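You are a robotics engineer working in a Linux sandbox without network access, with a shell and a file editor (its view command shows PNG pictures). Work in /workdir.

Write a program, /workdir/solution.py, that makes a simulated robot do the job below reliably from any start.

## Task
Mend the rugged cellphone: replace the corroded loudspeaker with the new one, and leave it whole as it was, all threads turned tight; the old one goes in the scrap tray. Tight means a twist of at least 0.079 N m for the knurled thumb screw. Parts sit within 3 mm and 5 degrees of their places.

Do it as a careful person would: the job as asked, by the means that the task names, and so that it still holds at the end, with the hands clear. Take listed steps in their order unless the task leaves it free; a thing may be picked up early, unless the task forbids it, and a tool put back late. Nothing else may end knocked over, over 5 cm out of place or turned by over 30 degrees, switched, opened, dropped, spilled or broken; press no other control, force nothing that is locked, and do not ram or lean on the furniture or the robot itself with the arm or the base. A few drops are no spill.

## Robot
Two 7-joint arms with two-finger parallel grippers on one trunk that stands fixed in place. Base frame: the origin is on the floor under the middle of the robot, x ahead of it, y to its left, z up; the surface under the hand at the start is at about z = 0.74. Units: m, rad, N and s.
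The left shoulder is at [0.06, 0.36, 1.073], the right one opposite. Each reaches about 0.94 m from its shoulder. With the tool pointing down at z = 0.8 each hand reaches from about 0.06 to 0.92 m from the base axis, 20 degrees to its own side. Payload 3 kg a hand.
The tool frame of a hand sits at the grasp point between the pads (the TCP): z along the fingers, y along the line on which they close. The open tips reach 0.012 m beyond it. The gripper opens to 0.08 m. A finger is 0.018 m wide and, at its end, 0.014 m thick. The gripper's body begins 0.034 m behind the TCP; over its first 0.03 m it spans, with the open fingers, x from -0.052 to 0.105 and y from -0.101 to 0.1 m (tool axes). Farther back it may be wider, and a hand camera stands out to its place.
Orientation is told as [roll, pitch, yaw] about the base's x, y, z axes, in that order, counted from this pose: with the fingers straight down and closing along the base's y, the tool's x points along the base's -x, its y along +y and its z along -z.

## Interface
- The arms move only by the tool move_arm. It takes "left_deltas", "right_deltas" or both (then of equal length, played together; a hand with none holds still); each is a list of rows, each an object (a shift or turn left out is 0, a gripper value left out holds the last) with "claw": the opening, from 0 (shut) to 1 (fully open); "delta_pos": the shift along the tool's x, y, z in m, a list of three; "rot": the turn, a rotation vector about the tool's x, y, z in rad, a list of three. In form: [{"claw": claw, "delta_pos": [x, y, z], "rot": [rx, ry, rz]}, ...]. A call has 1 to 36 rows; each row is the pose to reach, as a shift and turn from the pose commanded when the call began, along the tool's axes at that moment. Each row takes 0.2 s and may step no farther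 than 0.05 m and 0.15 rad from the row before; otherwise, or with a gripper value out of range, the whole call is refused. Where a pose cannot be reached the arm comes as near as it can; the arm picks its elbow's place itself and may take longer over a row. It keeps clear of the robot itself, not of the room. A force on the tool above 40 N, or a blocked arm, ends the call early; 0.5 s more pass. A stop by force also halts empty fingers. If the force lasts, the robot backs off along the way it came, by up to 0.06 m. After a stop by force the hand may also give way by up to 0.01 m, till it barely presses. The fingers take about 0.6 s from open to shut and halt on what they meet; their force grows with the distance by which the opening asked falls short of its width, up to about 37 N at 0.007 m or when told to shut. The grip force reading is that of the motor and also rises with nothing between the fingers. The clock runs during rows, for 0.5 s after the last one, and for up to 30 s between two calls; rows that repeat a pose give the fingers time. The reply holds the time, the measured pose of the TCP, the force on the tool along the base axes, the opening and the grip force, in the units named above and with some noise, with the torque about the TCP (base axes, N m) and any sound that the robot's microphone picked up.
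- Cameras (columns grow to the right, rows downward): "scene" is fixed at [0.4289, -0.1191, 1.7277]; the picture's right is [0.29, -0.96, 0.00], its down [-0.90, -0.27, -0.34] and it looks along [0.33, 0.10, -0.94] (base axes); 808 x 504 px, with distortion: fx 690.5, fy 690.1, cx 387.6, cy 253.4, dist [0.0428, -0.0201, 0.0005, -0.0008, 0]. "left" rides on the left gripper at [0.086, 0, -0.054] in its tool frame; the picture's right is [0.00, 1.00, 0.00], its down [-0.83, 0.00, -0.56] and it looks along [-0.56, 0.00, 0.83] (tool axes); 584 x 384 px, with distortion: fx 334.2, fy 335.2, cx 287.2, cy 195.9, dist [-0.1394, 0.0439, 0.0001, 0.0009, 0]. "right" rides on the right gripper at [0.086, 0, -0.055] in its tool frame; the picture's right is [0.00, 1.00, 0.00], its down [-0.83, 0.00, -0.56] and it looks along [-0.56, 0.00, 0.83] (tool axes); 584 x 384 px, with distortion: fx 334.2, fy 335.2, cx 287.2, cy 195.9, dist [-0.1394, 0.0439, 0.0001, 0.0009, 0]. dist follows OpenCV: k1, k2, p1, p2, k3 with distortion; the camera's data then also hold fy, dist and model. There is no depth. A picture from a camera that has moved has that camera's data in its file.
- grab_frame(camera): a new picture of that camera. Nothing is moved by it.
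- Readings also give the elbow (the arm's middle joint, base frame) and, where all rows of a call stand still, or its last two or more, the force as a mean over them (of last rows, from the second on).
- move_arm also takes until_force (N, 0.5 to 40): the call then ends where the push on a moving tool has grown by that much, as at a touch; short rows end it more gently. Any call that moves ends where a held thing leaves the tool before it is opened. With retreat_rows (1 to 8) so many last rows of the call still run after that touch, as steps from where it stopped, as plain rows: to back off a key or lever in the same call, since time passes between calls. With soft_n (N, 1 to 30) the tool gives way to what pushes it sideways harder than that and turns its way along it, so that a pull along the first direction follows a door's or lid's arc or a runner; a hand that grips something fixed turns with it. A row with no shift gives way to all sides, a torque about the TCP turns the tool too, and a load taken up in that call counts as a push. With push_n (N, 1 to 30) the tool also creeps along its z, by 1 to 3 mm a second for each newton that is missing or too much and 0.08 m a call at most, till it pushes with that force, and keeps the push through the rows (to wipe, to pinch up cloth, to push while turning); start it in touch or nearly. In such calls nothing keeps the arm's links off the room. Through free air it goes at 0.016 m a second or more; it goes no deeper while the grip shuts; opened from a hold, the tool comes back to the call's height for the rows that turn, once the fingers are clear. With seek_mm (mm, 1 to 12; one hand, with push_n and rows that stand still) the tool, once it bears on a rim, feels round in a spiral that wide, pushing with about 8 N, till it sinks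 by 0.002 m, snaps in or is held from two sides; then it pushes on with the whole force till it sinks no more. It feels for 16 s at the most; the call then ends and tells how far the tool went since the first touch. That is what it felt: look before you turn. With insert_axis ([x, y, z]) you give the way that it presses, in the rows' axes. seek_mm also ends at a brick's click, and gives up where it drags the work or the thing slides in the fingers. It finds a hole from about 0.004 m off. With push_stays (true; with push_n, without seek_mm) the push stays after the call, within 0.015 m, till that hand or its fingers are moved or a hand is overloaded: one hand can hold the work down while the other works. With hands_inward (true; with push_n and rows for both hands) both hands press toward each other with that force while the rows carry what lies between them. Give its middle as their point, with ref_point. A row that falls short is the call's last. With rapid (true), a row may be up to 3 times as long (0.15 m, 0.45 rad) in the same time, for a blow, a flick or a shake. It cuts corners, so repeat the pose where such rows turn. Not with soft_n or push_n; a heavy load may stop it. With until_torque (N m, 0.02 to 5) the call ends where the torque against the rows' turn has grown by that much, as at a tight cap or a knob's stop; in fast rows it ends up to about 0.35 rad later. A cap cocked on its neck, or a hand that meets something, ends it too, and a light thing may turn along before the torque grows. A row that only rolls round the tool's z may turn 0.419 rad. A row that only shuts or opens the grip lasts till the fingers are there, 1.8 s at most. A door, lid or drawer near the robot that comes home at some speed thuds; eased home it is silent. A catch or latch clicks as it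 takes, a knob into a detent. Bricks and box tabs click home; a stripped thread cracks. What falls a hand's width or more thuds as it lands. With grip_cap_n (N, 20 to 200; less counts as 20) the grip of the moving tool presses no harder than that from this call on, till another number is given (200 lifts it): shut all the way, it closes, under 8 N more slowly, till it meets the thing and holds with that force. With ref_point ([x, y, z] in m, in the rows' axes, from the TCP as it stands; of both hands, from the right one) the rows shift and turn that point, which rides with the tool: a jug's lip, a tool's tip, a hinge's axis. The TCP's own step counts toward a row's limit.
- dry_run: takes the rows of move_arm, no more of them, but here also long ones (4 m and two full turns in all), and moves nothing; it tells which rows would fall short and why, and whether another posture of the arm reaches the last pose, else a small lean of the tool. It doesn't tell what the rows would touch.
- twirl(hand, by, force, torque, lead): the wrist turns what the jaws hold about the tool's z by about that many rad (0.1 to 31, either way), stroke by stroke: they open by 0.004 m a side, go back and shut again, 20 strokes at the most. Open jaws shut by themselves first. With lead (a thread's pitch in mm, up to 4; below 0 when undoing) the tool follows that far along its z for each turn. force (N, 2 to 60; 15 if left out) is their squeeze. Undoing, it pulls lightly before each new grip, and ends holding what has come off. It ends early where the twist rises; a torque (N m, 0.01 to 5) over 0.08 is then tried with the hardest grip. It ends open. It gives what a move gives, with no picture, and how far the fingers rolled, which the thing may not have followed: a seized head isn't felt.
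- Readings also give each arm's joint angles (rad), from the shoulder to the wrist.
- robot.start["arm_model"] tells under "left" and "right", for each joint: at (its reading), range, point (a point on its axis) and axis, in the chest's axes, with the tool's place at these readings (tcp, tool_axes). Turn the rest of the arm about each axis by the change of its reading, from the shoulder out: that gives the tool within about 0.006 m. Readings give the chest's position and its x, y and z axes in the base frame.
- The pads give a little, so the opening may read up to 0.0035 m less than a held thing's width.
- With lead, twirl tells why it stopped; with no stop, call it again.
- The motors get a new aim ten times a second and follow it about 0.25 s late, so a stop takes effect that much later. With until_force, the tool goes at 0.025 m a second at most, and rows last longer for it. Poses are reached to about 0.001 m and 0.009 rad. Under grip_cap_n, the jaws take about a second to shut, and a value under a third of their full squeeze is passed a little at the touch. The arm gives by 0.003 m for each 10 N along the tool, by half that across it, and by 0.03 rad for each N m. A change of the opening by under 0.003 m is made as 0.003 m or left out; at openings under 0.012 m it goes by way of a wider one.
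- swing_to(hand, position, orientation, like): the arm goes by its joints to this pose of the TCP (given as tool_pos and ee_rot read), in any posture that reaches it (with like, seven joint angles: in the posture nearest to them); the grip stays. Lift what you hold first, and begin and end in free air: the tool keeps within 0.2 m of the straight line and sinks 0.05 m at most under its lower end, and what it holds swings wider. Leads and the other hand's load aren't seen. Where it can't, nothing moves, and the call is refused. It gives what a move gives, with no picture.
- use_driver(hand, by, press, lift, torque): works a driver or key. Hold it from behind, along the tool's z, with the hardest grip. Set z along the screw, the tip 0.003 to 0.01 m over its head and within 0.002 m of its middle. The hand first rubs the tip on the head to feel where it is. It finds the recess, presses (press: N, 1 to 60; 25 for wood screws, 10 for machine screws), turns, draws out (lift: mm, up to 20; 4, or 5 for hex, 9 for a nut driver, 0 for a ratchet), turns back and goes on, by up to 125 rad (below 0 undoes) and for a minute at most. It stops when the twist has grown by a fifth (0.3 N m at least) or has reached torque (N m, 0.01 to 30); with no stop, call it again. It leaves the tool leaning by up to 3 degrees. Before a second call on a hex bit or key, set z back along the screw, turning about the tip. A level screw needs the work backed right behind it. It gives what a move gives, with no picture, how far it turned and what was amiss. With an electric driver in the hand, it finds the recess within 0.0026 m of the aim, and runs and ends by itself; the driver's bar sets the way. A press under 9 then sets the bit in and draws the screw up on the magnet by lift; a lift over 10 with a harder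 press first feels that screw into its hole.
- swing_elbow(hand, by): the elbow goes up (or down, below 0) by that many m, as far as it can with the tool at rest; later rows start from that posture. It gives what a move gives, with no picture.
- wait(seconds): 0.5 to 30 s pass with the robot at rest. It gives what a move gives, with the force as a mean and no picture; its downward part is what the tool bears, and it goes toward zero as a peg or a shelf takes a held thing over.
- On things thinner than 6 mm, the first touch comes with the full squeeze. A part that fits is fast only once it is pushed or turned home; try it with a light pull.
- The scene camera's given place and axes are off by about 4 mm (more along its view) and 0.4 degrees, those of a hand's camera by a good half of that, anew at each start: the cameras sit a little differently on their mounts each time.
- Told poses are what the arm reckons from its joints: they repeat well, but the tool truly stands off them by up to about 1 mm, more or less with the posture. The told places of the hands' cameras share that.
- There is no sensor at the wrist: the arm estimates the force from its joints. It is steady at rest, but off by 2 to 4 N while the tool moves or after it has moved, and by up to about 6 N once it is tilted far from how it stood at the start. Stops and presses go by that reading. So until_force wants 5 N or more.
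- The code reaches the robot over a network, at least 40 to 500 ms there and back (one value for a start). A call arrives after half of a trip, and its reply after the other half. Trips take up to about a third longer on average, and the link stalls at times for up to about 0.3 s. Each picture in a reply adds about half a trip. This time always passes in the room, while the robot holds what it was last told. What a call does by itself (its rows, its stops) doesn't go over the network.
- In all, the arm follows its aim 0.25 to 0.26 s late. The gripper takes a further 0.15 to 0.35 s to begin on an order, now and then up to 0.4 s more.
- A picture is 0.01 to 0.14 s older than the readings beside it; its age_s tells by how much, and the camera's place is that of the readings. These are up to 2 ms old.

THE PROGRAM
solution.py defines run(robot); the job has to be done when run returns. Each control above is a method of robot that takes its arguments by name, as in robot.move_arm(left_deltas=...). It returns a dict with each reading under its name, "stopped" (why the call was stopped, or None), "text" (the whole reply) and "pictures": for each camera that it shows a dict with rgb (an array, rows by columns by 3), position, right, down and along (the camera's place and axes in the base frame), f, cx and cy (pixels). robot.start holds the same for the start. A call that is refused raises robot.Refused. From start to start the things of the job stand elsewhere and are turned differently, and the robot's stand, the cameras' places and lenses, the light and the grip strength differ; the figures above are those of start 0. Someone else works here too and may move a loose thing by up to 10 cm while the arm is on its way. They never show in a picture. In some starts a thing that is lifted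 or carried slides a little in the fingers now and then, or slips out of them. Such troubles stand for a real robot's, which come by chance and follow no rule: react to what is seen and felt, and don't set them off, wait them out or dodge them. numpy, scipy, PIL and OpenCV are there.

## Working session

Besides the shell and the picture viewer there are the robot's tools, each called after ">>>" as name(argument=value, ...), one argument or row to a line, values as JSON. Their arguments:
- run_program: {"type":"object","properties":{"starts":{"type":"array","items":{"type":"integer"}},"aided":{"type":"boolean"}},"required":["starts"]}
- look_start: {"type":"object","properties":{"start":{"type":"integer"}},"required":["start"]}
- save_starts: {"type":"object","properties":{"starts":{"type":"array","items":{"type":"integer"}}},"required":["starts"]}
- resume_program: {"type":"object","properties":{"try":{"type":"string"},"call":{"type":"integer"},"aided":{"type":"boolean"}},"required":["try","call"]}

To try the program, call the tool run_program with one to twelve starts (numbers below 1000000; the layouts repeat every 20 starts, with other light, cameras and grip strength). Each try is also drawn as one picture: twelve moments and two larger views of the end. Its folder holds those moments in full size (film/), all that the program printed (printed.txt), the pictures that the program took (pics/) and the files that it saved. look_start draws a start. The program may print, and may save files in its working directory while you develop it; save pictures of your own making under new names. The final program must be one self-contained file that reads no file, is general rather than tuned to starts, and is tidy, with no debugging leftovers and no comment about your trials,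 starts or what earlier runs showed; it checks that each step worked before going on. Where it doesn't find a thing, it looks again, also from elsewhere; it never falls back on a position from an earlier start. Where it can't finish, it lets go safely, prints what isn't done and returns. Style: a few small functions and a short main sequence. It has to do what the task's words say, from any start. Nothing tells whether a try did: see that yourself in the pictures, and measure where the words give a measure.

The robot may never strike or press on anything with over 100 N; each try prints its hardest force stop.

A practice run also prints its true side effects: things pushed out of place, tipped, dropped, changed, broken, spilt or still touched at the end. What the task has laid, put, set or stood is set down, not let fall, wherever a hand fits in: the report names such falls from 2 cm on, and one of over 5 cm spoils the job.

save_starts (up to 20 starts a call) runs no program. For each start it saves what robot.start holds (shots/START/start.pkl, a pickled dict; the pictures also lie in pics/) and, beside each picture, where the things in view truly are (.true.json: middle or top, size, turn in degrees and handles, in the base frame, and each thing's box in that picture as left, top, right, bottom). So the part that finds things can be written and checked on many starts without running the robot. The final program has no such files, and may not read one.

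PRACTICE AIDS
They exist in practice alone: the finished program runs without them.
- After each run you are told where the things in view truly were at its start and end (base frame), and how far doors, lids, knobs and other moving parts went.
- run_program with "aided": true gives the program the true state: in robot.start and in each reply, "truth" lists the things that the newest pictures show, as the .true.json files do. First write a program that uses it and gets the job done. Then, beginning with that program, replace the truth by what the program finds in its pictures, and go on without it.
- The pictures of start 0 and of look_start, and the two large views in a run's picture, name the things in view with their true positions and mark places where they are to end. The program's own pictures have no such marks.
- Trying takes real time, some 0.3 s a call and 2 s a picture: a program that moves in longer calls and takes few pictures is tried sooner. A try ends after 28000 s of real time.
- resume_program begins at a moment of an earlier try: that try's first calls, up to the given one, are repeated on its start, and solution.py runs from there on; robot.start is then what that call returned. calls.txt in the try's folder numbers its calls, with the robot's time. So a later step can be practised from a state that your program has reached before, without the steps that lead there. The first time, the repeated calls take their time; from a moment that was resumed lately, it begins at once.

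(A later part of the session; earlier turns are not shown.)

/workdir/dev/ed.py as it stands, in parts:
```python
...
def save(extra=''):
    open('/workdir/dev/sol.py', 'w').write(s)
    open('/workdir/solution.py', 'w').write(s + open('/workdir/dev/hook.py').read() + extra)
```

```bash
cd /workdir; sed -n 380,800p dev/sol.py
```

```text
            self.play(path[first:first + 25], opening, **options)
            if self.stopped and options:
                return
            if self.stopped:
                raise Stuck(f'the {self.side} arm was stopped: {self.stopped}')
        if settle:
            miss = offset(goal, self.at)
            self.aim = nudge(goal, miss / 2 if np.linalg.norm(miss[:3]) < 0.002 else miss)

    def lower(self, goal, force=6, step=0.002):
        """Goes down gently to a pose, or as far as it can; gives the height that is left."""
        self.move(goal, step=step, until_force=force)
        if self.stopped:
            self.aim = at_height(goal, self.at[2, 3])
        return self.at[2, 3] - goal[2, 3]

    def seek(self):
        self.play([self.aim] * 3, push_n=8, seek_mm=3)
        self.aim = self.at

    def rise(self):
        self.move(self.over(self.aim), step=0.006, until_force=20)
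        if self.stopped:
            raise Stuck(f'the {self.side} hand is caught')

    def jaws(self, opening):
        self.load = None
        self.play([self.aim], opening)

    def twirl(self, screw, **options):
        """Turns a screw; if the jaws end open, they are set back on its head."""
        self.read(self.robot.twirl(hand=self.side, **options))
        self.aim, reason = self.at, self.stopped
        if self.width > SCREW.width + 0.003:
            self.move(pose(*screw[:2, 3], screw[2, 3] + SCREW.rise, numbers(self.at)[3]), step=0.002)
        return reason

    def look(self, view, opening=None):
        self.move(view, opening, settle=2)
        return Look(self.robot.grab_frame(camera=self.side)['pictures'][self.side], self.at, self.mount)

    def view(self, at, height):
        """The pose at that height over a place from which the camera has it in sight."""
        back = min(0.0, 0.054 - 0.6 * height)
        return self.leaning(self.over(self.facing(level(at)) @ pose(back, 0, height)))

    def overview(self, at, height, yaw):
        """The pose that high over the table from which the camera looks outward at a place."""
        return self.leaning(pose(*at[:2, 3], TABLE + height, yaw) @ pose(0.054 - 0.6 * height))

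    def retire(self):
        self.move(pose(0.45, self.sign * 0.4, TABLE + 0.26), 0.08)


def calibrate(hand, shell):
    """Finds how the camera truly sits on the hand, from views of the shell from all sides."""
    easy = hand.easy_yaw(shell)
    views = [(1, 0.0, 0.16), (1, 0.07, 0.06), (1, -0.07, 0.06), (2, 0.0, 0.045), (0, 0.0, 0.045), (-1, 0.0, 0.08),
             (-2, 0.0, 0.045)]
    looks = [hand.look(hand.leaning(pose(*shell[:3, 3], easy + hand.sign * yaw) @ pose(0, aside, up)), 0.08)
             for yaw, aside, up in views]
    found = search(looks[0], SHELL, shell, 0.03, 0.2)
    shell, step = at_height(found[0], shell[2, 3]) if found else shell, np.zeros(12)
    give = np.r_[FLAT, [0.01] * 3, [0.004] * 3]
    for pixels in (20, 12, 7, 4, 2, 2):
        model = SHELL.model if pixels < 5 else SHELL.model[SHELL.model[:, 0] < 0.015]
        edges = [(look, look.edges(model, nudge(shell, step[:6]), pixels)) for look in looks]
        step = solve(lambda x: np.concatenate([
            look.misses(each, nudge(shell, x[:6]), look.hand @ nudge(hand.mount, x[6:])) for look, each in edges]),
            step, give, pixels)
        for look in looks:
            look.camera = look.hand @ nudge(hand.mount, step[6:])
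    if np.median([look.match(SHELL, nudge(shell, step[:6])) for look in looks]) < 0.6:
        raise Stuck(f'the pictures of the {hand.side} camera make no sense')
    hand.mount = nudge(hand.mount, step[6:])


def measure(hand, part, near):
    """The pose of a part that lies about there, from two close looks; or None."""
    view = hand.view(near, 0.045)
    aside = hand.look(view @ pose(0, -np.copysign(0.04, view[0, 1]), 0.02), None if hand.load else 0.08)
    for at in search(aside, part, near, 0.02, 0.3)[:1]:
        looks = [aside, hand.look(hand.view(at, 0.045))]
        at, match = fit(looks, part, at, LOOSE)
        if match > part.least:
            if at[2, 2] > np.cos(0.05):
                top = near[2, 3] if abs(at[2, 3] - near[2, 3]) < 0.0015 else at[2, 3]
                at, _ = fit(looks, part, at_height(level(at), top), FLAT, 4)
            return at
    return None


def sightings(hand, part, near, heights):
    """Rough poses at which the part may lie, seen from these heights and from several sides."""
    for height in heights:
        for yaw in (0.0, 0.6, -0.6):
            yield from search(hand.look(hand.overview(near, height, yaw)), part, near, height * 0.9)


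def find(hand, part, near):
    """Measures a part where it is thought to be, or else looks for it from higher up and other sides."""
    for guess in chain([near], sightings(hand, part, near, (0.17, 0.33))):
        at = measure(hand, part, guess)
        if at is not None:
            return at
    raise Stuck(f'the {part.name} is nowhere to be seen')


def grasp(hand, part, at):
    """Shuts the jaws on a part; tells whether they hold it."""
    grip = hand.leaning(hand.facing(at) @ pose(z=part.rise))
    grip = at_height(grip, max(grip[2, 3], TABLE + TIPS))
    hand.move(hand.over(grip), part.width + 0.014, settle=1)
    if hand.lower(grip, 8) < 0.002:
        hand.jaws(0.0)
    if abs(hand.width + 0.001 - part.width) < 0.002:
        return True
    let_go(hand, part)
    return False


def let_go(hand, part):
    hand.jaws(part.width + 0.014)
    hand.rise()


def lift(hand, part, at):
    """Lifts the gripped part from its pose; gives its pose in the hand, which the jaws have centred."""
    x, _, z, _, pitch, _ = numbers(np.linalg.inv(hand.at) @ at)
    hand.load = part
    hand.rise()
    return pose(x, 0, z) @ hand.facing(pose(pitch=pitch))


def held(hand, grip, goal):
    """Carries the part over its goal and looks how it now lies in the hand."""
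    look = hand.look(hand.over(hand.leaning(goal @ np.linalg.inv(grip))))
    at, match = fit([look], hand.load, look.hand @ grip, HELD, 12)
    return np.linalg.inv(look.hand) @ at if match > hand.load.least else grip


def put(hand, grip, goal, slack):
    """Lowers the held part to its goal, feeling for it if it lands on a rim; tells whether it got there."""
    down = hand.leaning(goal @ np.linalg.inv(grip))
    hand.move(at_height(down, hand.aim[2, 3] - 0.003))
    if hand.lower(raised(down, -0.005)) - 0.005 > slack:
        hand.seek()
    return abs(hand.at[2, 3] - down[2, 3]) < slack


def insert(hand, look, grip, goal, depth):
    """Feels for a hole with light taps of the held screw, whose tip the look shows; tells whether it went in."""
    for aside in [np.eye(4)] * 2 + [pose(yaw=turn) @ pose(0.0012) @ pose(yaw=-turn) for turn in np.arange(6) * 2.4]:
        at, match = fit([look], TIP, look.hand @ grip, SIDEWAYS, 14)
        grip = np.linalg.inv(look.hand) @ at if match > TIP.least else grip
        down = hand.leaning(goal @ aside @ np.linalg.inv(grip))
        hand.move(at_height(down, hand.aim[2, 3]))
        hand.lower(raised(down, depth + 0.001))
        sunk = depth + 0.0035 - hand.lower(raised(down, -0.0035), step=0.001)
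        if not hand.stopped or sunk > 0.55 * depth:
            return bool(hand.stopped)
        if sunk < 0.002:
            grip = raised(grip, sunk)
        hand.move(raised(hand.aim, max(sunk, 0) + 0.004))
    return False


def undo(hand, at):
    """Turns the gripped screw till it comes off its thread; gives its pose then."""
    for _ in range(8):
        hand.twirl(at, by=-31, force=20, lead=-PITCH)
        if hand.width < SCREW.width + 0.003:
            hand.jaws(0.0)
            return raised(at, 0.0095)
    raise Stuck('a thumb screw does not come off')


def stroke(hand):
    """Turns the screw on a little with the hardest grip; gives the twist that it bore."""
    hand.jaws(0.0)
    hand.play([hand.aim @ pose(yaw=-turn) for turn in (0.03, 0.06, 0.09)])
    twist = hand.twist
    hand.jaws(SCREW.width + 0.008)
    return twist - hand.twist


def tighten(hand, at):
    """Turns a screw down to a pose and then tight; tells whether it is felt to be tight."""
    if not any(hand.twirl(at, by=31, force=15, lead=PITCH, torque=0.1) for _ in range(6)):
        raise Stuck('a thumb screw does not take')
    hand.move(pose(*at[:2, 3], at[2, 3] + SCREW.rise, hand.easy_yaw(at) + 0.7), settle=1)
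    twists = [stroke(hand) for _ in range(8)]
    while np.mean(twists[-5:]) < 1.2 * TIGHT and len(twists) < 18:
        twists.append(stroke(hand))
    hand.rise()
    return np.mean(twists[-5:]) > TIGHT


# ---------------------------------------------------------------- the job

# mark: the thing by which the place is found (None: the base); at: the part's pose on it;
# slack: in the depth felt; play: in the pose seen
Seat = namedtuple('Seat', 'mark at slack play', defaults=(0.0015, 0.002))


class Bench:
    """The two hands, and where each thing was last seen."""

    def __init__(self, robot):
        self.hands = Hand(robot, 'left'), Hand(robot, 'right')
        self.working, self.seen = None, {}

    def use(self, hand):
        if self.working not in (None, hand):
            self.working.retire()
        self.working = hand
        return hand

    def hand_for(self, *places):
        return self.use(min(self.hands, key=lambda hand: max(map(hand.strain, places))))

    def find(self, part):
        self.seen[part.name] = find(self.working, part, self.seen[part.name])
        return self.seen[part.name]

    def where(self, seat):
        return seat.at if seat.mark is None else self.seen[seat.mark.name] @ seat.at

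    def sight(self, part, near):
        for at in sightings(self.working, part, near, (0.33, 0.26)):
            self.seen[part.name] = at_height(at, near[2, 3])
            return
        raise Stuck(f'the {part.name} is nowhere to be seen')

    def survey(self):
        """Finds the things from high up, and learns each camera on the closed phone."""
        left, right = self.hands
        right.retire()
        self.use(left)
        self.sight(SHELL, pose(0.65, 0.15, TABLE + 0.041, ALONG))
        calibrate(left, self.seen[SHELL.name])
        phone = self.find(SHELL)
        self.sight(STAND, pose(phone[0, 3], phone[1, 3] + 0.15, TABLE + STAND.height))
        calibrate(self.use(right), phone)
        for part in (TRAY, REST):
            self.sight(part, pose(phone[0, 3], phone[1, 3] - 0.2, TABLE + part.height, ALONG))
        for part, seat in ((POSTS, pose(z=-0.0025)), (FRAME, pose(z=-0.0106)), (BATTERY, pose(z=-0.0025)),
                           (POCKET, pose(0.027, 0, -0.020)), (OLD, pose(0.027, 0, -0.013))):
            self.seen[part.name] = phone @ seat
        self.seen[NEW.name] = pose(*self.seen[REST.name][:2, 3], TABLE + 0.019, ALONG)

    def take(self, part, seat=None):
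        """Grips a part, found by itself or by its seat; gives its pose."""
        for _ in range(TRIES):
            at = self.find(seat.mark) @ seat.at if seat else self.find(part)
            if grasp(self.working, part, at):
                return at
        raise Stuck(f'the {part.name} cannot be gripped')

    def set_down(self, part, at, seat):
        """Carries the gripped part from its pose into a seat, and lets go once it is felt to be in."""
        hand = self.working
        grip = lift(hand, part, at)
        for _ in range(TRIES):
            if seat.mark and part.width < SMALL:
                self.find(seat.mark)
            goal = self.seen[part.name] = self.where(seat)
            grip = held(hand, grip, goal)
            if put(hand, grip, goal, seat.slack):
                return let_go(hand, part)
            hand.rise()
        raise Stuck(f'the {part.name} does not go into its place')

    def bring(self, part, seat, there=None):
        """Takes a part from where it lies and sets it into a seat."""
        for _ in range(TRIES):
            hand = self.hand_for(self.seen[part.name], self.where(seat))
            if seat.mark and part.width > SMALL:
                self.find(seat.mark)
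            try:
                self.set_down(part, self.take(part), seat)
            except Slipped:
                self.seen[part.name] = at_height(hand.facing(level(hand.at)), TABLE + part.height)
                hand.rise()
                continue
            miss = offset(self.where(seat), self.find(there or part))
            if np.linalg.norm(miss[:3]) < seat.play and np.linalg.norm(miss[3:]) < 25 * seat.play:
                return
        raise Stuck(f'the {part.name} does not get to its place')

    def lay_aside(self, part, hands):
        phone = self.seen[POSTS.name]
        hand = self.hand_for(self.seen[part.name])
        look = hand.look(hand.overview(phone, 0.33, 0.0))
        self.bring(part, Seat(None, free_spot(look, part, phone, hands), 0.003, 0.03))

    def fit_speaker(self):
        if all(hand.strain(self.seen[NEW.name]) + hand.strain(self.seen[POCKET.name]) for hand in self.hands):
            self.lay_aside(NEW, self.hands)
        self.bring(NEW, Seat(POCKET, pose(z=0.007)))

    def stand_screw(self, at, seat):
        """Carries the gripped screw from its pose into a hole, and lets go once it is felt to be in."""
        hand = self.working
        grip = lift(hand, SCREW, at)
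        for _ in range(TRIES):
            look = hand.look(hand.over(hand.leaning(level(self.seen[STAND.name]))))
            if insert(hand, look, grip, self.find(seat.mark) @ seat.at, seat.slack):
                return let_go(hand, SCREW)
            hand.rise()
        raise Stuck('a thumb screw does not go into its hole')

    def unscrew(self, hole, socket):
        hand = self.hand_for(self.where(hole), self.where(socket))
        self.stand_screw(undo(hand, self.take(SCREW, hole._replace(at=raised(hole.at, -THREAD)))), socket)

    def screw_in(self, hole, socket):
        hand = self.hand_for(self.where(hole), self.where(socket))
        self.stand_screw(self.take(SCREW, socket), hole)
        home = raised(self.take(SCREW, hole), -THREAD)
        tight = tighten(hand, home)
        if abs(find(hand, SCREW, home)[2, 3] - home[2, 3]) > 0.003:
            raise Stuck('a thumb screw stands proud')
        if not tight:
            print('A thumb screw is as tight as the fingers can turn it, which may not be enough.')


def plan(bench):
    """The steps of the job: what each one is, and the call that does it."""
    screws = [(end, Seat(SHELL, pose(-0.055 * way, 0, 0.0142, -ALONG), 0.0038),
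               Seat(STAND, pose(0, 0.025 * way, 0.0205), 0.0085)) for end, way in (('upper', 1), ('lower', -1))]
    stack = [(SHELL, Seat(POSTS, pose(z=0.0025))), (BATTERY, Seat(FRAME, pose(-0.001, 0, 0.008), play=0.0025)),
             (FRAME, Seat(POSTS, pose(z=-0.0081)))]
    return ([('find the things', bench.survey)]
            + [(f'take out the {end} screw', bench.unscrew, hole, socket) for end, hole, socket in screws]
            + [(f'take off the {part.name}', bench.lay_aside, part, bench.hands[:1]) for part, _ in stack]
            + [('scrap the old loudspeaker', bench.bring, OLD, Seat(TRAY, pose(z=-0.011), 0.003, 0.02), SCRAP),
               ('fit the new loudspeaker', bench.fit_speaker)]
            + [(f'put back the {part.name}', bench.bring, part, seat) for part, seat in reversed(stack)]
            + [(f'turn the {end} screw tight', bench.screw_in, hole, socket) for end, hole, socket in screws])


def run(robot):
    bench = Bench(robot)
    steps = plan(bench)
    try:
        while steps:
            _, step, *arguments = steps[0]
            step(*arguments)
            steps.pop(0)
    except (Stuck, Slipped, robot.Refused) as trouble:
        print(f'Stopped, as {trouble}. Not done:', '; '.join(step[0] for step in steps))
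    for hand in bench.hands:
        if hand.load:
            part = hand.load
            hand.lower(at_height(hand.aim, TABLE + TIPS))
            let_go(hand, part)
        hand.retire()
```

```bash
cd /workdir; cat dev/hook.py; echo ------; cat dev/ed.py; echo -----; cat dev/res.py; echo -----; cat dev/x2.py; echo ----; cat dev/lk.py; echo ----; cat dev/sm.py; echo; cat dev/lg.sh; cat dev/tr.py
```

```text
# ======================================================================== development hook
import pickle, time, json, os, traceback
np.set_printoptions(suppress=True, linewidth=250, precision=1, floatmode='fixed')
LOG = open('log.txt', 'w')
DEV = dict(calls=0, looks=0, truth=None, t=0, bench=None)
def log(*a): print(f"{DEV['calls']:4d} {DEV['t']:7.1f}", *a, file=LOG, flush=True)
def show(m): n = numbers(m); return np.r_[n[:3] * 1000, np.degrees(n[3:])]
def small(s): return np.r_[s[:3] * 1000, np.degrees(s[3:])]
KEYS = {'rear shell': 'shell', 'battery': 'battery', 'inner frame': 'frame', 'new loudspeaker': 'new loud', 'corroded loudspeaker': 'corroded',
        'open phone': 'rugged', 'speaker pocket': 'rugged', 'screw stand': 'screw stand', 'scrap tray': 'scrap tray', 'spare part rest': 'part rest'}
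def true_of(part, near):
    T = [t for t in DEV['truth'] or [] if KEYS.get(part.name, 'thumb') in t['name'] and 'centre' in t]
    if not T: return None
    t = min(T, key=lambda t: np.linalg.norm(np.array(t['centre'][:2]) - near[:2, 3]))
    return [round(v * 1000) for v in t['centre']] + [t['yaw'], t['tilt']]
START = None; TRUTHS = []
class Spy:
    def __init__(s, robot): s.robot, s.start, s.Refused = robot, {**(pickle.loads(__import__('base64').b64decode(START)) if START else {}), **{k: v for k, v in robot.start.items() if not (START and k == 'pictures')}}, robot.Refused
    def __getattr__(s, name):
        def call(**kw):
            r = getattr(s.robot, name)(**kw); DEV['calls'] += 1
            if r.get('truth'): DEV['truth'] = r['truth']['things'] if isinstance(r['truth'], dict) else r['truth']
            if r.get('truth'): TRUTHS.append((DEV['calls'], r.get('time_s'), DEV['truth']))
            if name == 'grab_frame': return r
            DEV['t'] = r['time_s']
            h = kw.get('hand') or ('left' if 'right_deltas' not in kw else 'right')
            rows = kw.get(h + '_deltas', [])
            extra = [l[:150] for l in r['text'].split('\n') if not l.startswith(('left_', 'right_', 'chest', 'time_s', 'left joints', 'right joints')) and 'by as much as was asked' not in l and not (l.startswith('stops so far') and not r['stopped'])]
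            log('   ', name[:5], h[0], len(rows), {k: v for k, v in kw.items() if 'deltas' not in k and k != 'hand'} or '', np.r_[np.array(r[h + '_tool_pos']) * 1000, np.degrees(r[h + '_ee_rot'][::-1])],
                'F', np.array(r[h + '_force']), 'Tz', r[h + '_torque'][2], 'w', r[h + '_width'], 'g', r[h + '_grasp_force'], 'STOP' if r['stopped'] else '', extra or '')
            return r
        return call
_look = Hand.look
def look_(self, view, opening=None):
    l = _look(self, view, opening); DEV['looks'] += 1; l.n = DEV['looks']
    p = dict(l.lens); p['rgb'] = cv2.imencode('.png', p['rgb'])[1]
    pickle.dump(dict(pic=p, hand=l.hand, mount=self.mount, truth=DEV['truth'], side=self.side, load=self.load and self.load.name), open(f'L{l.n:03d}.pkl', 'wb'))
    return l
Hand.look = look_
_fit = fit
def fit(looks, part, guess, give, reach=8):
    at, match = _fit(looks, part, guess, give, reach)
    if len(looks) > 1 or give is HELD or give is SIDEWAYS:
        kind = 'HELD' if give is HELD or give is SIDEWAYS else 'FLAT' if give is FLAT else 'LOOSE'
        log('  fit', kind, part.name, [l.n for l in looks], show(at), round(float(match), 2), 'step', small(offset(guess, at)), 'true', true_of(part, at))
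        DEV.setdefault('fits', []).append(dict(kind=kind, part=part.name, looks=[l.n for l in looks], at=at, match=match, guess=guess))
        pickle.dump(DEV['fits'], open('fits.pkl', 'wb'))
    return at, match
_calibrate = calibrate
def calibrate(hand, shell):
    m = hand.mount; _calibrate(hand, shell); log('calibrated', hand.side, small(offset(m, hand.mount)))
_put = put
def put(hand, grip, goal, slack):
    part = hand.load; log('put', part.name, 'grip', show(grip), 'goal', show(goal)); r = _put(hand, grip, goal, slack)
    log('put done', r, 'dz', round((hand.at @ grip)[2, 3] * 1000 - goal[2, 3] * 1000, 1), 'true', true_of(part, goal)); return r
_insert = insert
def insert(hand, look, grip, goal, depth):
    c = DEV['calls']; log('insert grip', show(grip), 'goal', show(goal)); r = _insert(hand, look, grip, goal, depth)
    log('put done', r, 'dz', round((hand.at @ grip)[2, 3] * 1000 - goal[2, 3] * 1000, 1), 'taps', round((DEV['calls'] - c) / 4), 'true', true_of(SCREW, goal)); return r
_stroke = stroke
def stroke(hand):
    r = _stroke(hand); log('twist', round(r, 2), true_of(SCREW, hand.at)); return r
_sight = Bench.sight
def sight(self, part, near):
    _sight(self, part, near); log('sighted', part.name, show(self.seen[part.name]), 'true', true_of(part, self.seen[part.name]))
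Bench.sight = sight
RESUME = None; LAST = None
_plan = plan
def plan(bench):
    DEV['bench'] = bench; steps = list(enumerate(_plan(bench)))
    if RESUME:
        import base64; st = pickle.loads(base64.b64decode(RESUME))
        bench.seen = st['seen']; steps = steps[st['step']:]; DEV['calls'] = st['calls']
        for h, m, a in zip(bench.hands, st['mounts'], st['aims']):
            h.mount, h.aim = m, a
            if h.side == st['working']: bench.working = h
    def wrapped(k, text, f, args):
        def go():
            log('=== step', k, text); DEV['step'] = k
            pickle.dump(dict(step=k, calls=DEV['calls'], seen=bench.seen, mounts=[h.mount for h in bench.hands], aims=[h.aim for h in bench.hands], working=bench.working and bench.working.side), open(f"state{k}.pkl", 'wb'))
            f(*args)
        return text, go
    return [wrapped(k, s[0], s[1], s[2:]) for k, s in steps if LAST is None or k <= LAST]
_run = run
def run(robot):
    t0 = time.process_time()
    try: _run(Spy(robot))
    except Exception:
        log(traceback.format_exc()); print(traceback.format_exc()[-600:])
    pickle.dump(TRUTHS, open('truths.pkl', 'wb'))
    log('end; cpu', time.process_time() - t0); print('calls', DEV['calls'], 'looks', DEV['looks'], 't', DEV['t'])

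# fault injection: DROPS[step] = share of the first long carry at which the jaws open
DROPS = {}
_play = Hand.play
def play(self, path, opening=None, **options):
    if self.load and DEV.get('step') in DROPS and apart(self.aim, path[-1]) > 0.06 and not options:
        share = DROPS.pop(DEV['step']); k = int(len(path) * share); path = path[:k + 4]
        steps = [offset(self.aim @ FLIP, at @ FLIP).tolist() for at in path]
        rows = [dict(delta_pos=s[:3], rot=s[3:]) for s in steps]; rows[min(k, len(rows) - 1)]['claw'] = min(1, (self.load.width + 0.012) / 0.08)
        self.read(self.robot.move_arm(**{self.side + '_deltas': rows})); self.aim = path[-1]
        part, self.load = self.load, None; self.play([self.aim] * 5); DEV['dropped'] = part
        log('DROPPED', part.name, 'hand', show(self.at), 'true', true_of(part, self.at))
        raise Slipped
    return _play(self, path, opening, **options)
Hand.play = play
------
s = open('/workdir/dev/sol.py').read()
def rep(a, b, n=1):
    global s
    assert s.count(a) == n, (s.count(a), a)
    s = s.replace(a, b)
def between(a, b, new):
    global s
    i = s.index(a); j = s.index(b, i) if b else len(s)
    s = s[:i] + new + s[j:]
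def save(extra=''):
    open('/workdir/dev/sol.py', 'w').write(s)
    open('/workdir/solution.py', 'w').write(s + open('/workdir/dev/hook.py').read() + extra)
-----
"""res.py RUN STEP [LAST] [extra.py]: make solution.py for resume_program"""
import sys, pickle, base64
run, k = sys.argv[1], sys.argv[2]
raw = open(f'/workdir/runs/{run}/state{k}.pkl', 'rb').read(); st = pickle.loads(raw)
s0 = pickle.load(open('/workdir/shots/0/start.pkl', 'rb'))
start = dict(arm_model=s0['arm_model'], pictures={h: {k: v for k, v in s0['pictures'][h].items() if k != 'rgb'} for h in ('left', 'right')})
out = open('/workdir/dev/sol.py').read() + open('/workdir/dev/hook.py').read()
out += f"\nRESUME = {base64.b64encode(raw)!r}\nSTART = {base64.b64encode(pickle.dumps(start))!r}\n"
for a in sys.argv[3:]: out += open(a).read() if a.endswith('.py') else f'LAST = {a}\n'
open('/workdir/solution.py', 'w').write(out); print('resume', run, 'call', st['calls'])
-----
def run(robot):
    robot = Spy(robot); rng = np.random.default_rng(int(robot.start['left_tool_pos'][0] * 1e4))
    DROPS.update({k: rng.uniform(0, 0.85) for k in range(1, 8)})
    bench = Bench(robot); D = []
    def bring(self, part, seat, there=None):
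        hand = self.hand_for(self.seen[part.name], self.where(seat))
        self.set_down(part, self.take(part), seat)
    Bench.bring = bring
    for text, go in plan(bench)[:8]:
        try: go()
        except Stuck as e: log('STUCK', e); break
        except Slipped:
            hand, part = bench.working, DEV.get('dropped', SCREW); lost = hand.at; hand.jaws(0.08)
            ns = [hand.look(hand.overview(lost, 0.17, yaw)).n for yaw in (0, 0.6, -0.6)]
            t = true_of(part, lost); print(part.name[-7:], t and [t[0] - round(lost[0, 3] * 1000), t[1] - round(lost[1, 3] * 1000), *t[2:]], end='; ')
            if t:
                at = pose(t[0] / 1000, t[1] / 1000, t[2] / 1000 + 0.005)
                if part is SCREW: ns += [hand.look(hand.view(at @ pose(yaw=y), 0.05)).n for y in (0.8, -0.8, -2.2)]
            D.append(dict(part=part.name, lost=lost, looks=ns, true=t)); pickle.dump(D, open('drops.pkl', 'wb'))
    pickle.dump(TRUTHS, open('truths.pkl', 'wb'))
----
import sys; sys.path.insert(0, '/workdir/dev')
import pickle, importlib, sol
from sol import *
np.set_printoptions(suppress=True, linewidth=250, precision=2, floatmode='fixed')
def show(m): n = numbers(m); return np.r_[n[:3] * 1000, np.degrees(n[3:])]
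def small(s): return np.r_[s[:3] * 1000, np.degrees(s[3:])]
def get(run, n):
    d = pickle.load(open(f'/workdir/runs/{run}/L{n:03d}.pkl', 'rb')); p = dict(d['pic']); p['rgb'] = cv2.imdecode(p['rgb'], 1)
    l = Look(p, d['hand'], d['mount']); l.d = d; l.n = n; return l
def fits(run): return pickle.load(open(f'/workdir/runs/{run}/fits.pkl', 'rb'))
def draw(l, part=None, at=None, size=420, gamma=0.8):
    im = l.lens['rgb']
    if part is None: c = np.array([292, 192.]); half = 292
    else:
        uv = l.pixels(place(at, l.outline(part.model, at))); c = (uv.max(0) + uv.min(0)) / 2; half = max((uv.max(0) - uv.min(0)).max() * 0.6, 35)
    k = size / 2 / half
    out = cv2.warpAffine(((im / 255.) ** gamma * 255).astype(np.uint8), np.array([[k, 0, size / 2 - k * c[0]], [0, k, size / 2 - k * c[1]]]), (size, size), flags=cv2.INTER_CUBIC)[:, :, ::-1].copy()
    if part is not None:
        for p in (uv - c) * k + size / 2: cv2.circle(out, (int(p[0] * 8), int(p[1] * 8)), 10, (255, 0, 255), -1, cv2.LINE_AA, 3)
        for p in (l.edges(part.model, at, 2)[1] - c) * k + size / 2: cv2.circle(out, (int(p[0] * 8), int(p[1] * 8)), 8, (0, 255, 0), -1, cv2.LINE_AA, 3)
    cv2.putText(out, str(l.n), (4, 14), 0, 0.5, (255, 0, 255), 1)
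    return out
def sheet(ims, cols, out='/workdir/dev/a.png'):
    ims = list(ims)
    while len(ims) % cols: ims.append(0 * ims[0])
    cv2.imwrite(out, np.vstack([np.hstack(ims[i:i + cols]) for i in range(0, len(ims), cols)]))
def raw(run, ns, cols=4, scale=0.7, out='/workdir/dev/a.png'):
    ims = []
    for n in ns:
        i = cv2.resize(get(run, n).lens['rgb'][:, :, ::-1], None, fx=scale, fy=scale, interpolation=cv2.INTER_AREA).copy(); cv2.putText(i, str(n), (4, 14), 0, 0.5, (255, 0, 255), 1); ims.append(i)
    sheet(ims, cols, out)
if __name__ == '__main__': raw(sys.argv[1], [int(a) for a in sys.argv[2:]])
def old(run, tag, mount):
    d = pickle.load(open(f'/workdir/runs/{run}/{tag}.pkl', 'rb')); t = np.eye(4); t[:3, :3] = d['R']; t[:3, 3] = d['p']
    l = Look(d['pic'], t @ FLIP, mount); l.n = run[:3] + tag; l.d = d; return l
----
"""sm.py RUN...: one short summary per try"""
import sys, re, glob
for pat in sys.argv[1:]:
  for d in sorted(glob.glob(f'/workdir/runs/{pat}*'), key=lambda s: (s.split('/')[-1][:3], int(s.split('start')[-1]))):
    L = open(d + '/log.txt').read().split('\n'); out = []; tw = []; grip = 0; low = {}
    for l in L:
        n = l.split()[0] if l.strip() else ''
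        if '=== step' in l: step = l.split('step')[1].split()[0]; out.append(f'|{step}')
        m = re.search(r' g ([\d.]+)', l)
        if m: grip = max(grip, float(m.group(1)))
        if 'seek_mm' in l:
            m = re.search(r'first touch: \[([^\]]*)', l); out.append('seek' + (str([round(float(x) * 1000, 1) for x in m.group(1).split(',')]).replace(' ', '') if m else '?'))
        if 'put done' in l:
            m = re.search(r'put done (\w+) dz (\S+)', l); t = re.search(r'taps (\d+)', l); out.append(('ok' if m.group(1) == 'True' else f'FAIL@{n}:') + m.group(2) + (f'x{t.group(1)}' if t and t.group(1) != '1' else ''))
        if 'left the tool' in l: out.append(f'SLIP@{n}')
        if ' twist ' in l and 'twirl' not in l: out.append('t' + l.split('twist')[1].split()[0][-2:].replace('.', ''))
        m = re.search(r'fit (HELD|LOOSE) (.*?) \[[\d, ]*\] \[[^\]]*\] ([\d.]+) step \[([^\]]*)\]', l)
        if m:
            st = [float(x) for x in m.group(4).split()]; q = float(m.group(3)); name = m.group(2)
            if m.group(1) == 'HELD' and q > 0.6 and (max(map(abs, st[:3])) > 1.2 or max(map(abs, st[3:])) > 1.5): out.append(f'HELD@{n}:{q}{st}'.replace(' ', ''))
            if m.group(1) == 'LOOSE' and q < 0.78: out.append(f'low@{n}:{name.split()[-1]}={q}')
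        if 'Traceback' in l: out.append('CRASH')
        if 'thud' in l or 'crack' in l: out.append(f'SOUND@{n}')
    print(d.split('/')[-1], f'g{grip:.0f}', ' '.join(out)); 
    p = open(d + '/printed.txt').read().strip().split('\n')
    if len(p) > 1: print('    ', p[0][:130])

#!/bin/bash
# lg.sh RUN [from] [to]: the log without plain moves
awk -v a=${2:-0} -v b=${3:-99999} '$1>=a && $1<=b' /workdir/runs/$1/log.txt | grep -v "move_ [lr] [0-9]*  \[" | grep -v "fit FLAT" | sed "s/'until_force'/uf/; s/  */ /g" | cut -c1-${W:-200}
"""tr.py RUN name [from]: true places of a thing over time"""
import sys, pickle
T = pickle.load(open(f'/workdir/runs/{sys.argv[1]}/truths.pkl', 'rb')); last = None
for n, t, things in T:
    cur = [(*[round(v * 1000) for v in x['centre']], x['yaw'], x['tilt']) for x in things if sys.argv[2] in x['name'] and 'centre' in x]
    if cur and cur != last and n >= int(sys.argv[3] if len(sys.argv) > 3 else 0): print(n, cur)
    last = cur or last
```

```bash
cd /workdir/dev; python - <<'E'
from ed import *
save()
E
cd ..; tail -3 solution.py; for r in 022_start53 022_start54; do grep -n -B3 -A3 "left the tool" runs/$r/log.txt | cut -c1-260; echo; done; grep -l "left the tool" runs/*/log.txt
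```

```text
        raise Slipped
    return _play(self, path, opening, **options)
Hand.play = play
47-  57   276.3     move_ l 1  [607.3 165.8 806.9 120.5   0.4   0.0] F [ 0.2  0.3 -0.6] Tz -0.08 w 0.0143 g 32.5  
48-  58   277.3     move_ l 1 {'until_force': 20} [607.4 165.5 808.8 120.5   0.4   0.0] F [ 0.5  0.5 -1.0] Tz -0.06 w 0.0143 g 31.7  
49-  59   282.0     move_ l 20  [687.1 349.9 828.8   0.3   0.2   0.1] F [-0.2 -1.8  1.4] Tz -0.16 w 0.0143 g 32.7  
50:  61   284.1     move_ l 5  [688.3 309.3 809.0  -0.2  -0.2   0.1] F [0.5 0.3 1.6] Tz -0.05 w 0.0 g 0.1 STOP ['stopped in row 5 (left hand): the held thing left the tool; the commanded pose is now the measured one']
51-  62   286.4     move_ l 8  [449.7 399.9 999.6  -0.2  -0.1  -0.1] F [0.4 1.0 0.0] Tz -0.08 w 0.0801 g 0.1  
52-  63   288.1     move_ r 1  [ 450.0 -400.6 1000.3    0.2    0.0    0.1] F [ 0.0  0.9 -0.1] Tz 0.06 w 0.0801 g 0.1  
53-  63   288.1 end; cpu 4.227693809000001

142- 143   608.5     move_ l 14 {'until_force': 8} [608.0  59.1 780.8 -90.1   0.0  -0.1] F [0.8 0.5 0.2] Tz -0.04 w 0.0608 g 0.1  
143- 144   610.3     move_ l 1  [608.2  59.1 780.7 -89.8   0.0   0.0] F [-1.0  1.6  0.5] Tz 0.0 w 0.0456 g 32.2  
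144- 145   612.2     move_ l 5 {'until_force': 20} [607.6  58.9 807.5 -89.8   0.0   0.0] F [-0.7  0.2  0.0] Tz -0.1 w 0.0456 g 31.8  
145: 146   613.9     move_ l 10  [543.7 154.9 807.6 -89.9  -0.3   0.4] F [-1.7  0.0  0.7] Tz 0.03 w 0.0359 g 0.0 STOP ['stopped in row 6 (left hand): the held thing left the tool; the commanded pose is now the measured one']
146- 147   619.6     move_ l 25 {'until_force': 6} [544.0 154.6 764.8 -89.8  -0.3   0.4] F [-2.0  0.7  2.1] Tz -0.09 w 0.0 g 25.1 STOP 
147- 147   619.6 Traceback (most recent call last):
148-  File "solution.py", line 803, in run

runs/018_start11/log.txt
runs/022_start53/log.txt
runs/022_start54/log.txt
runs/025_start62/log.txt
```

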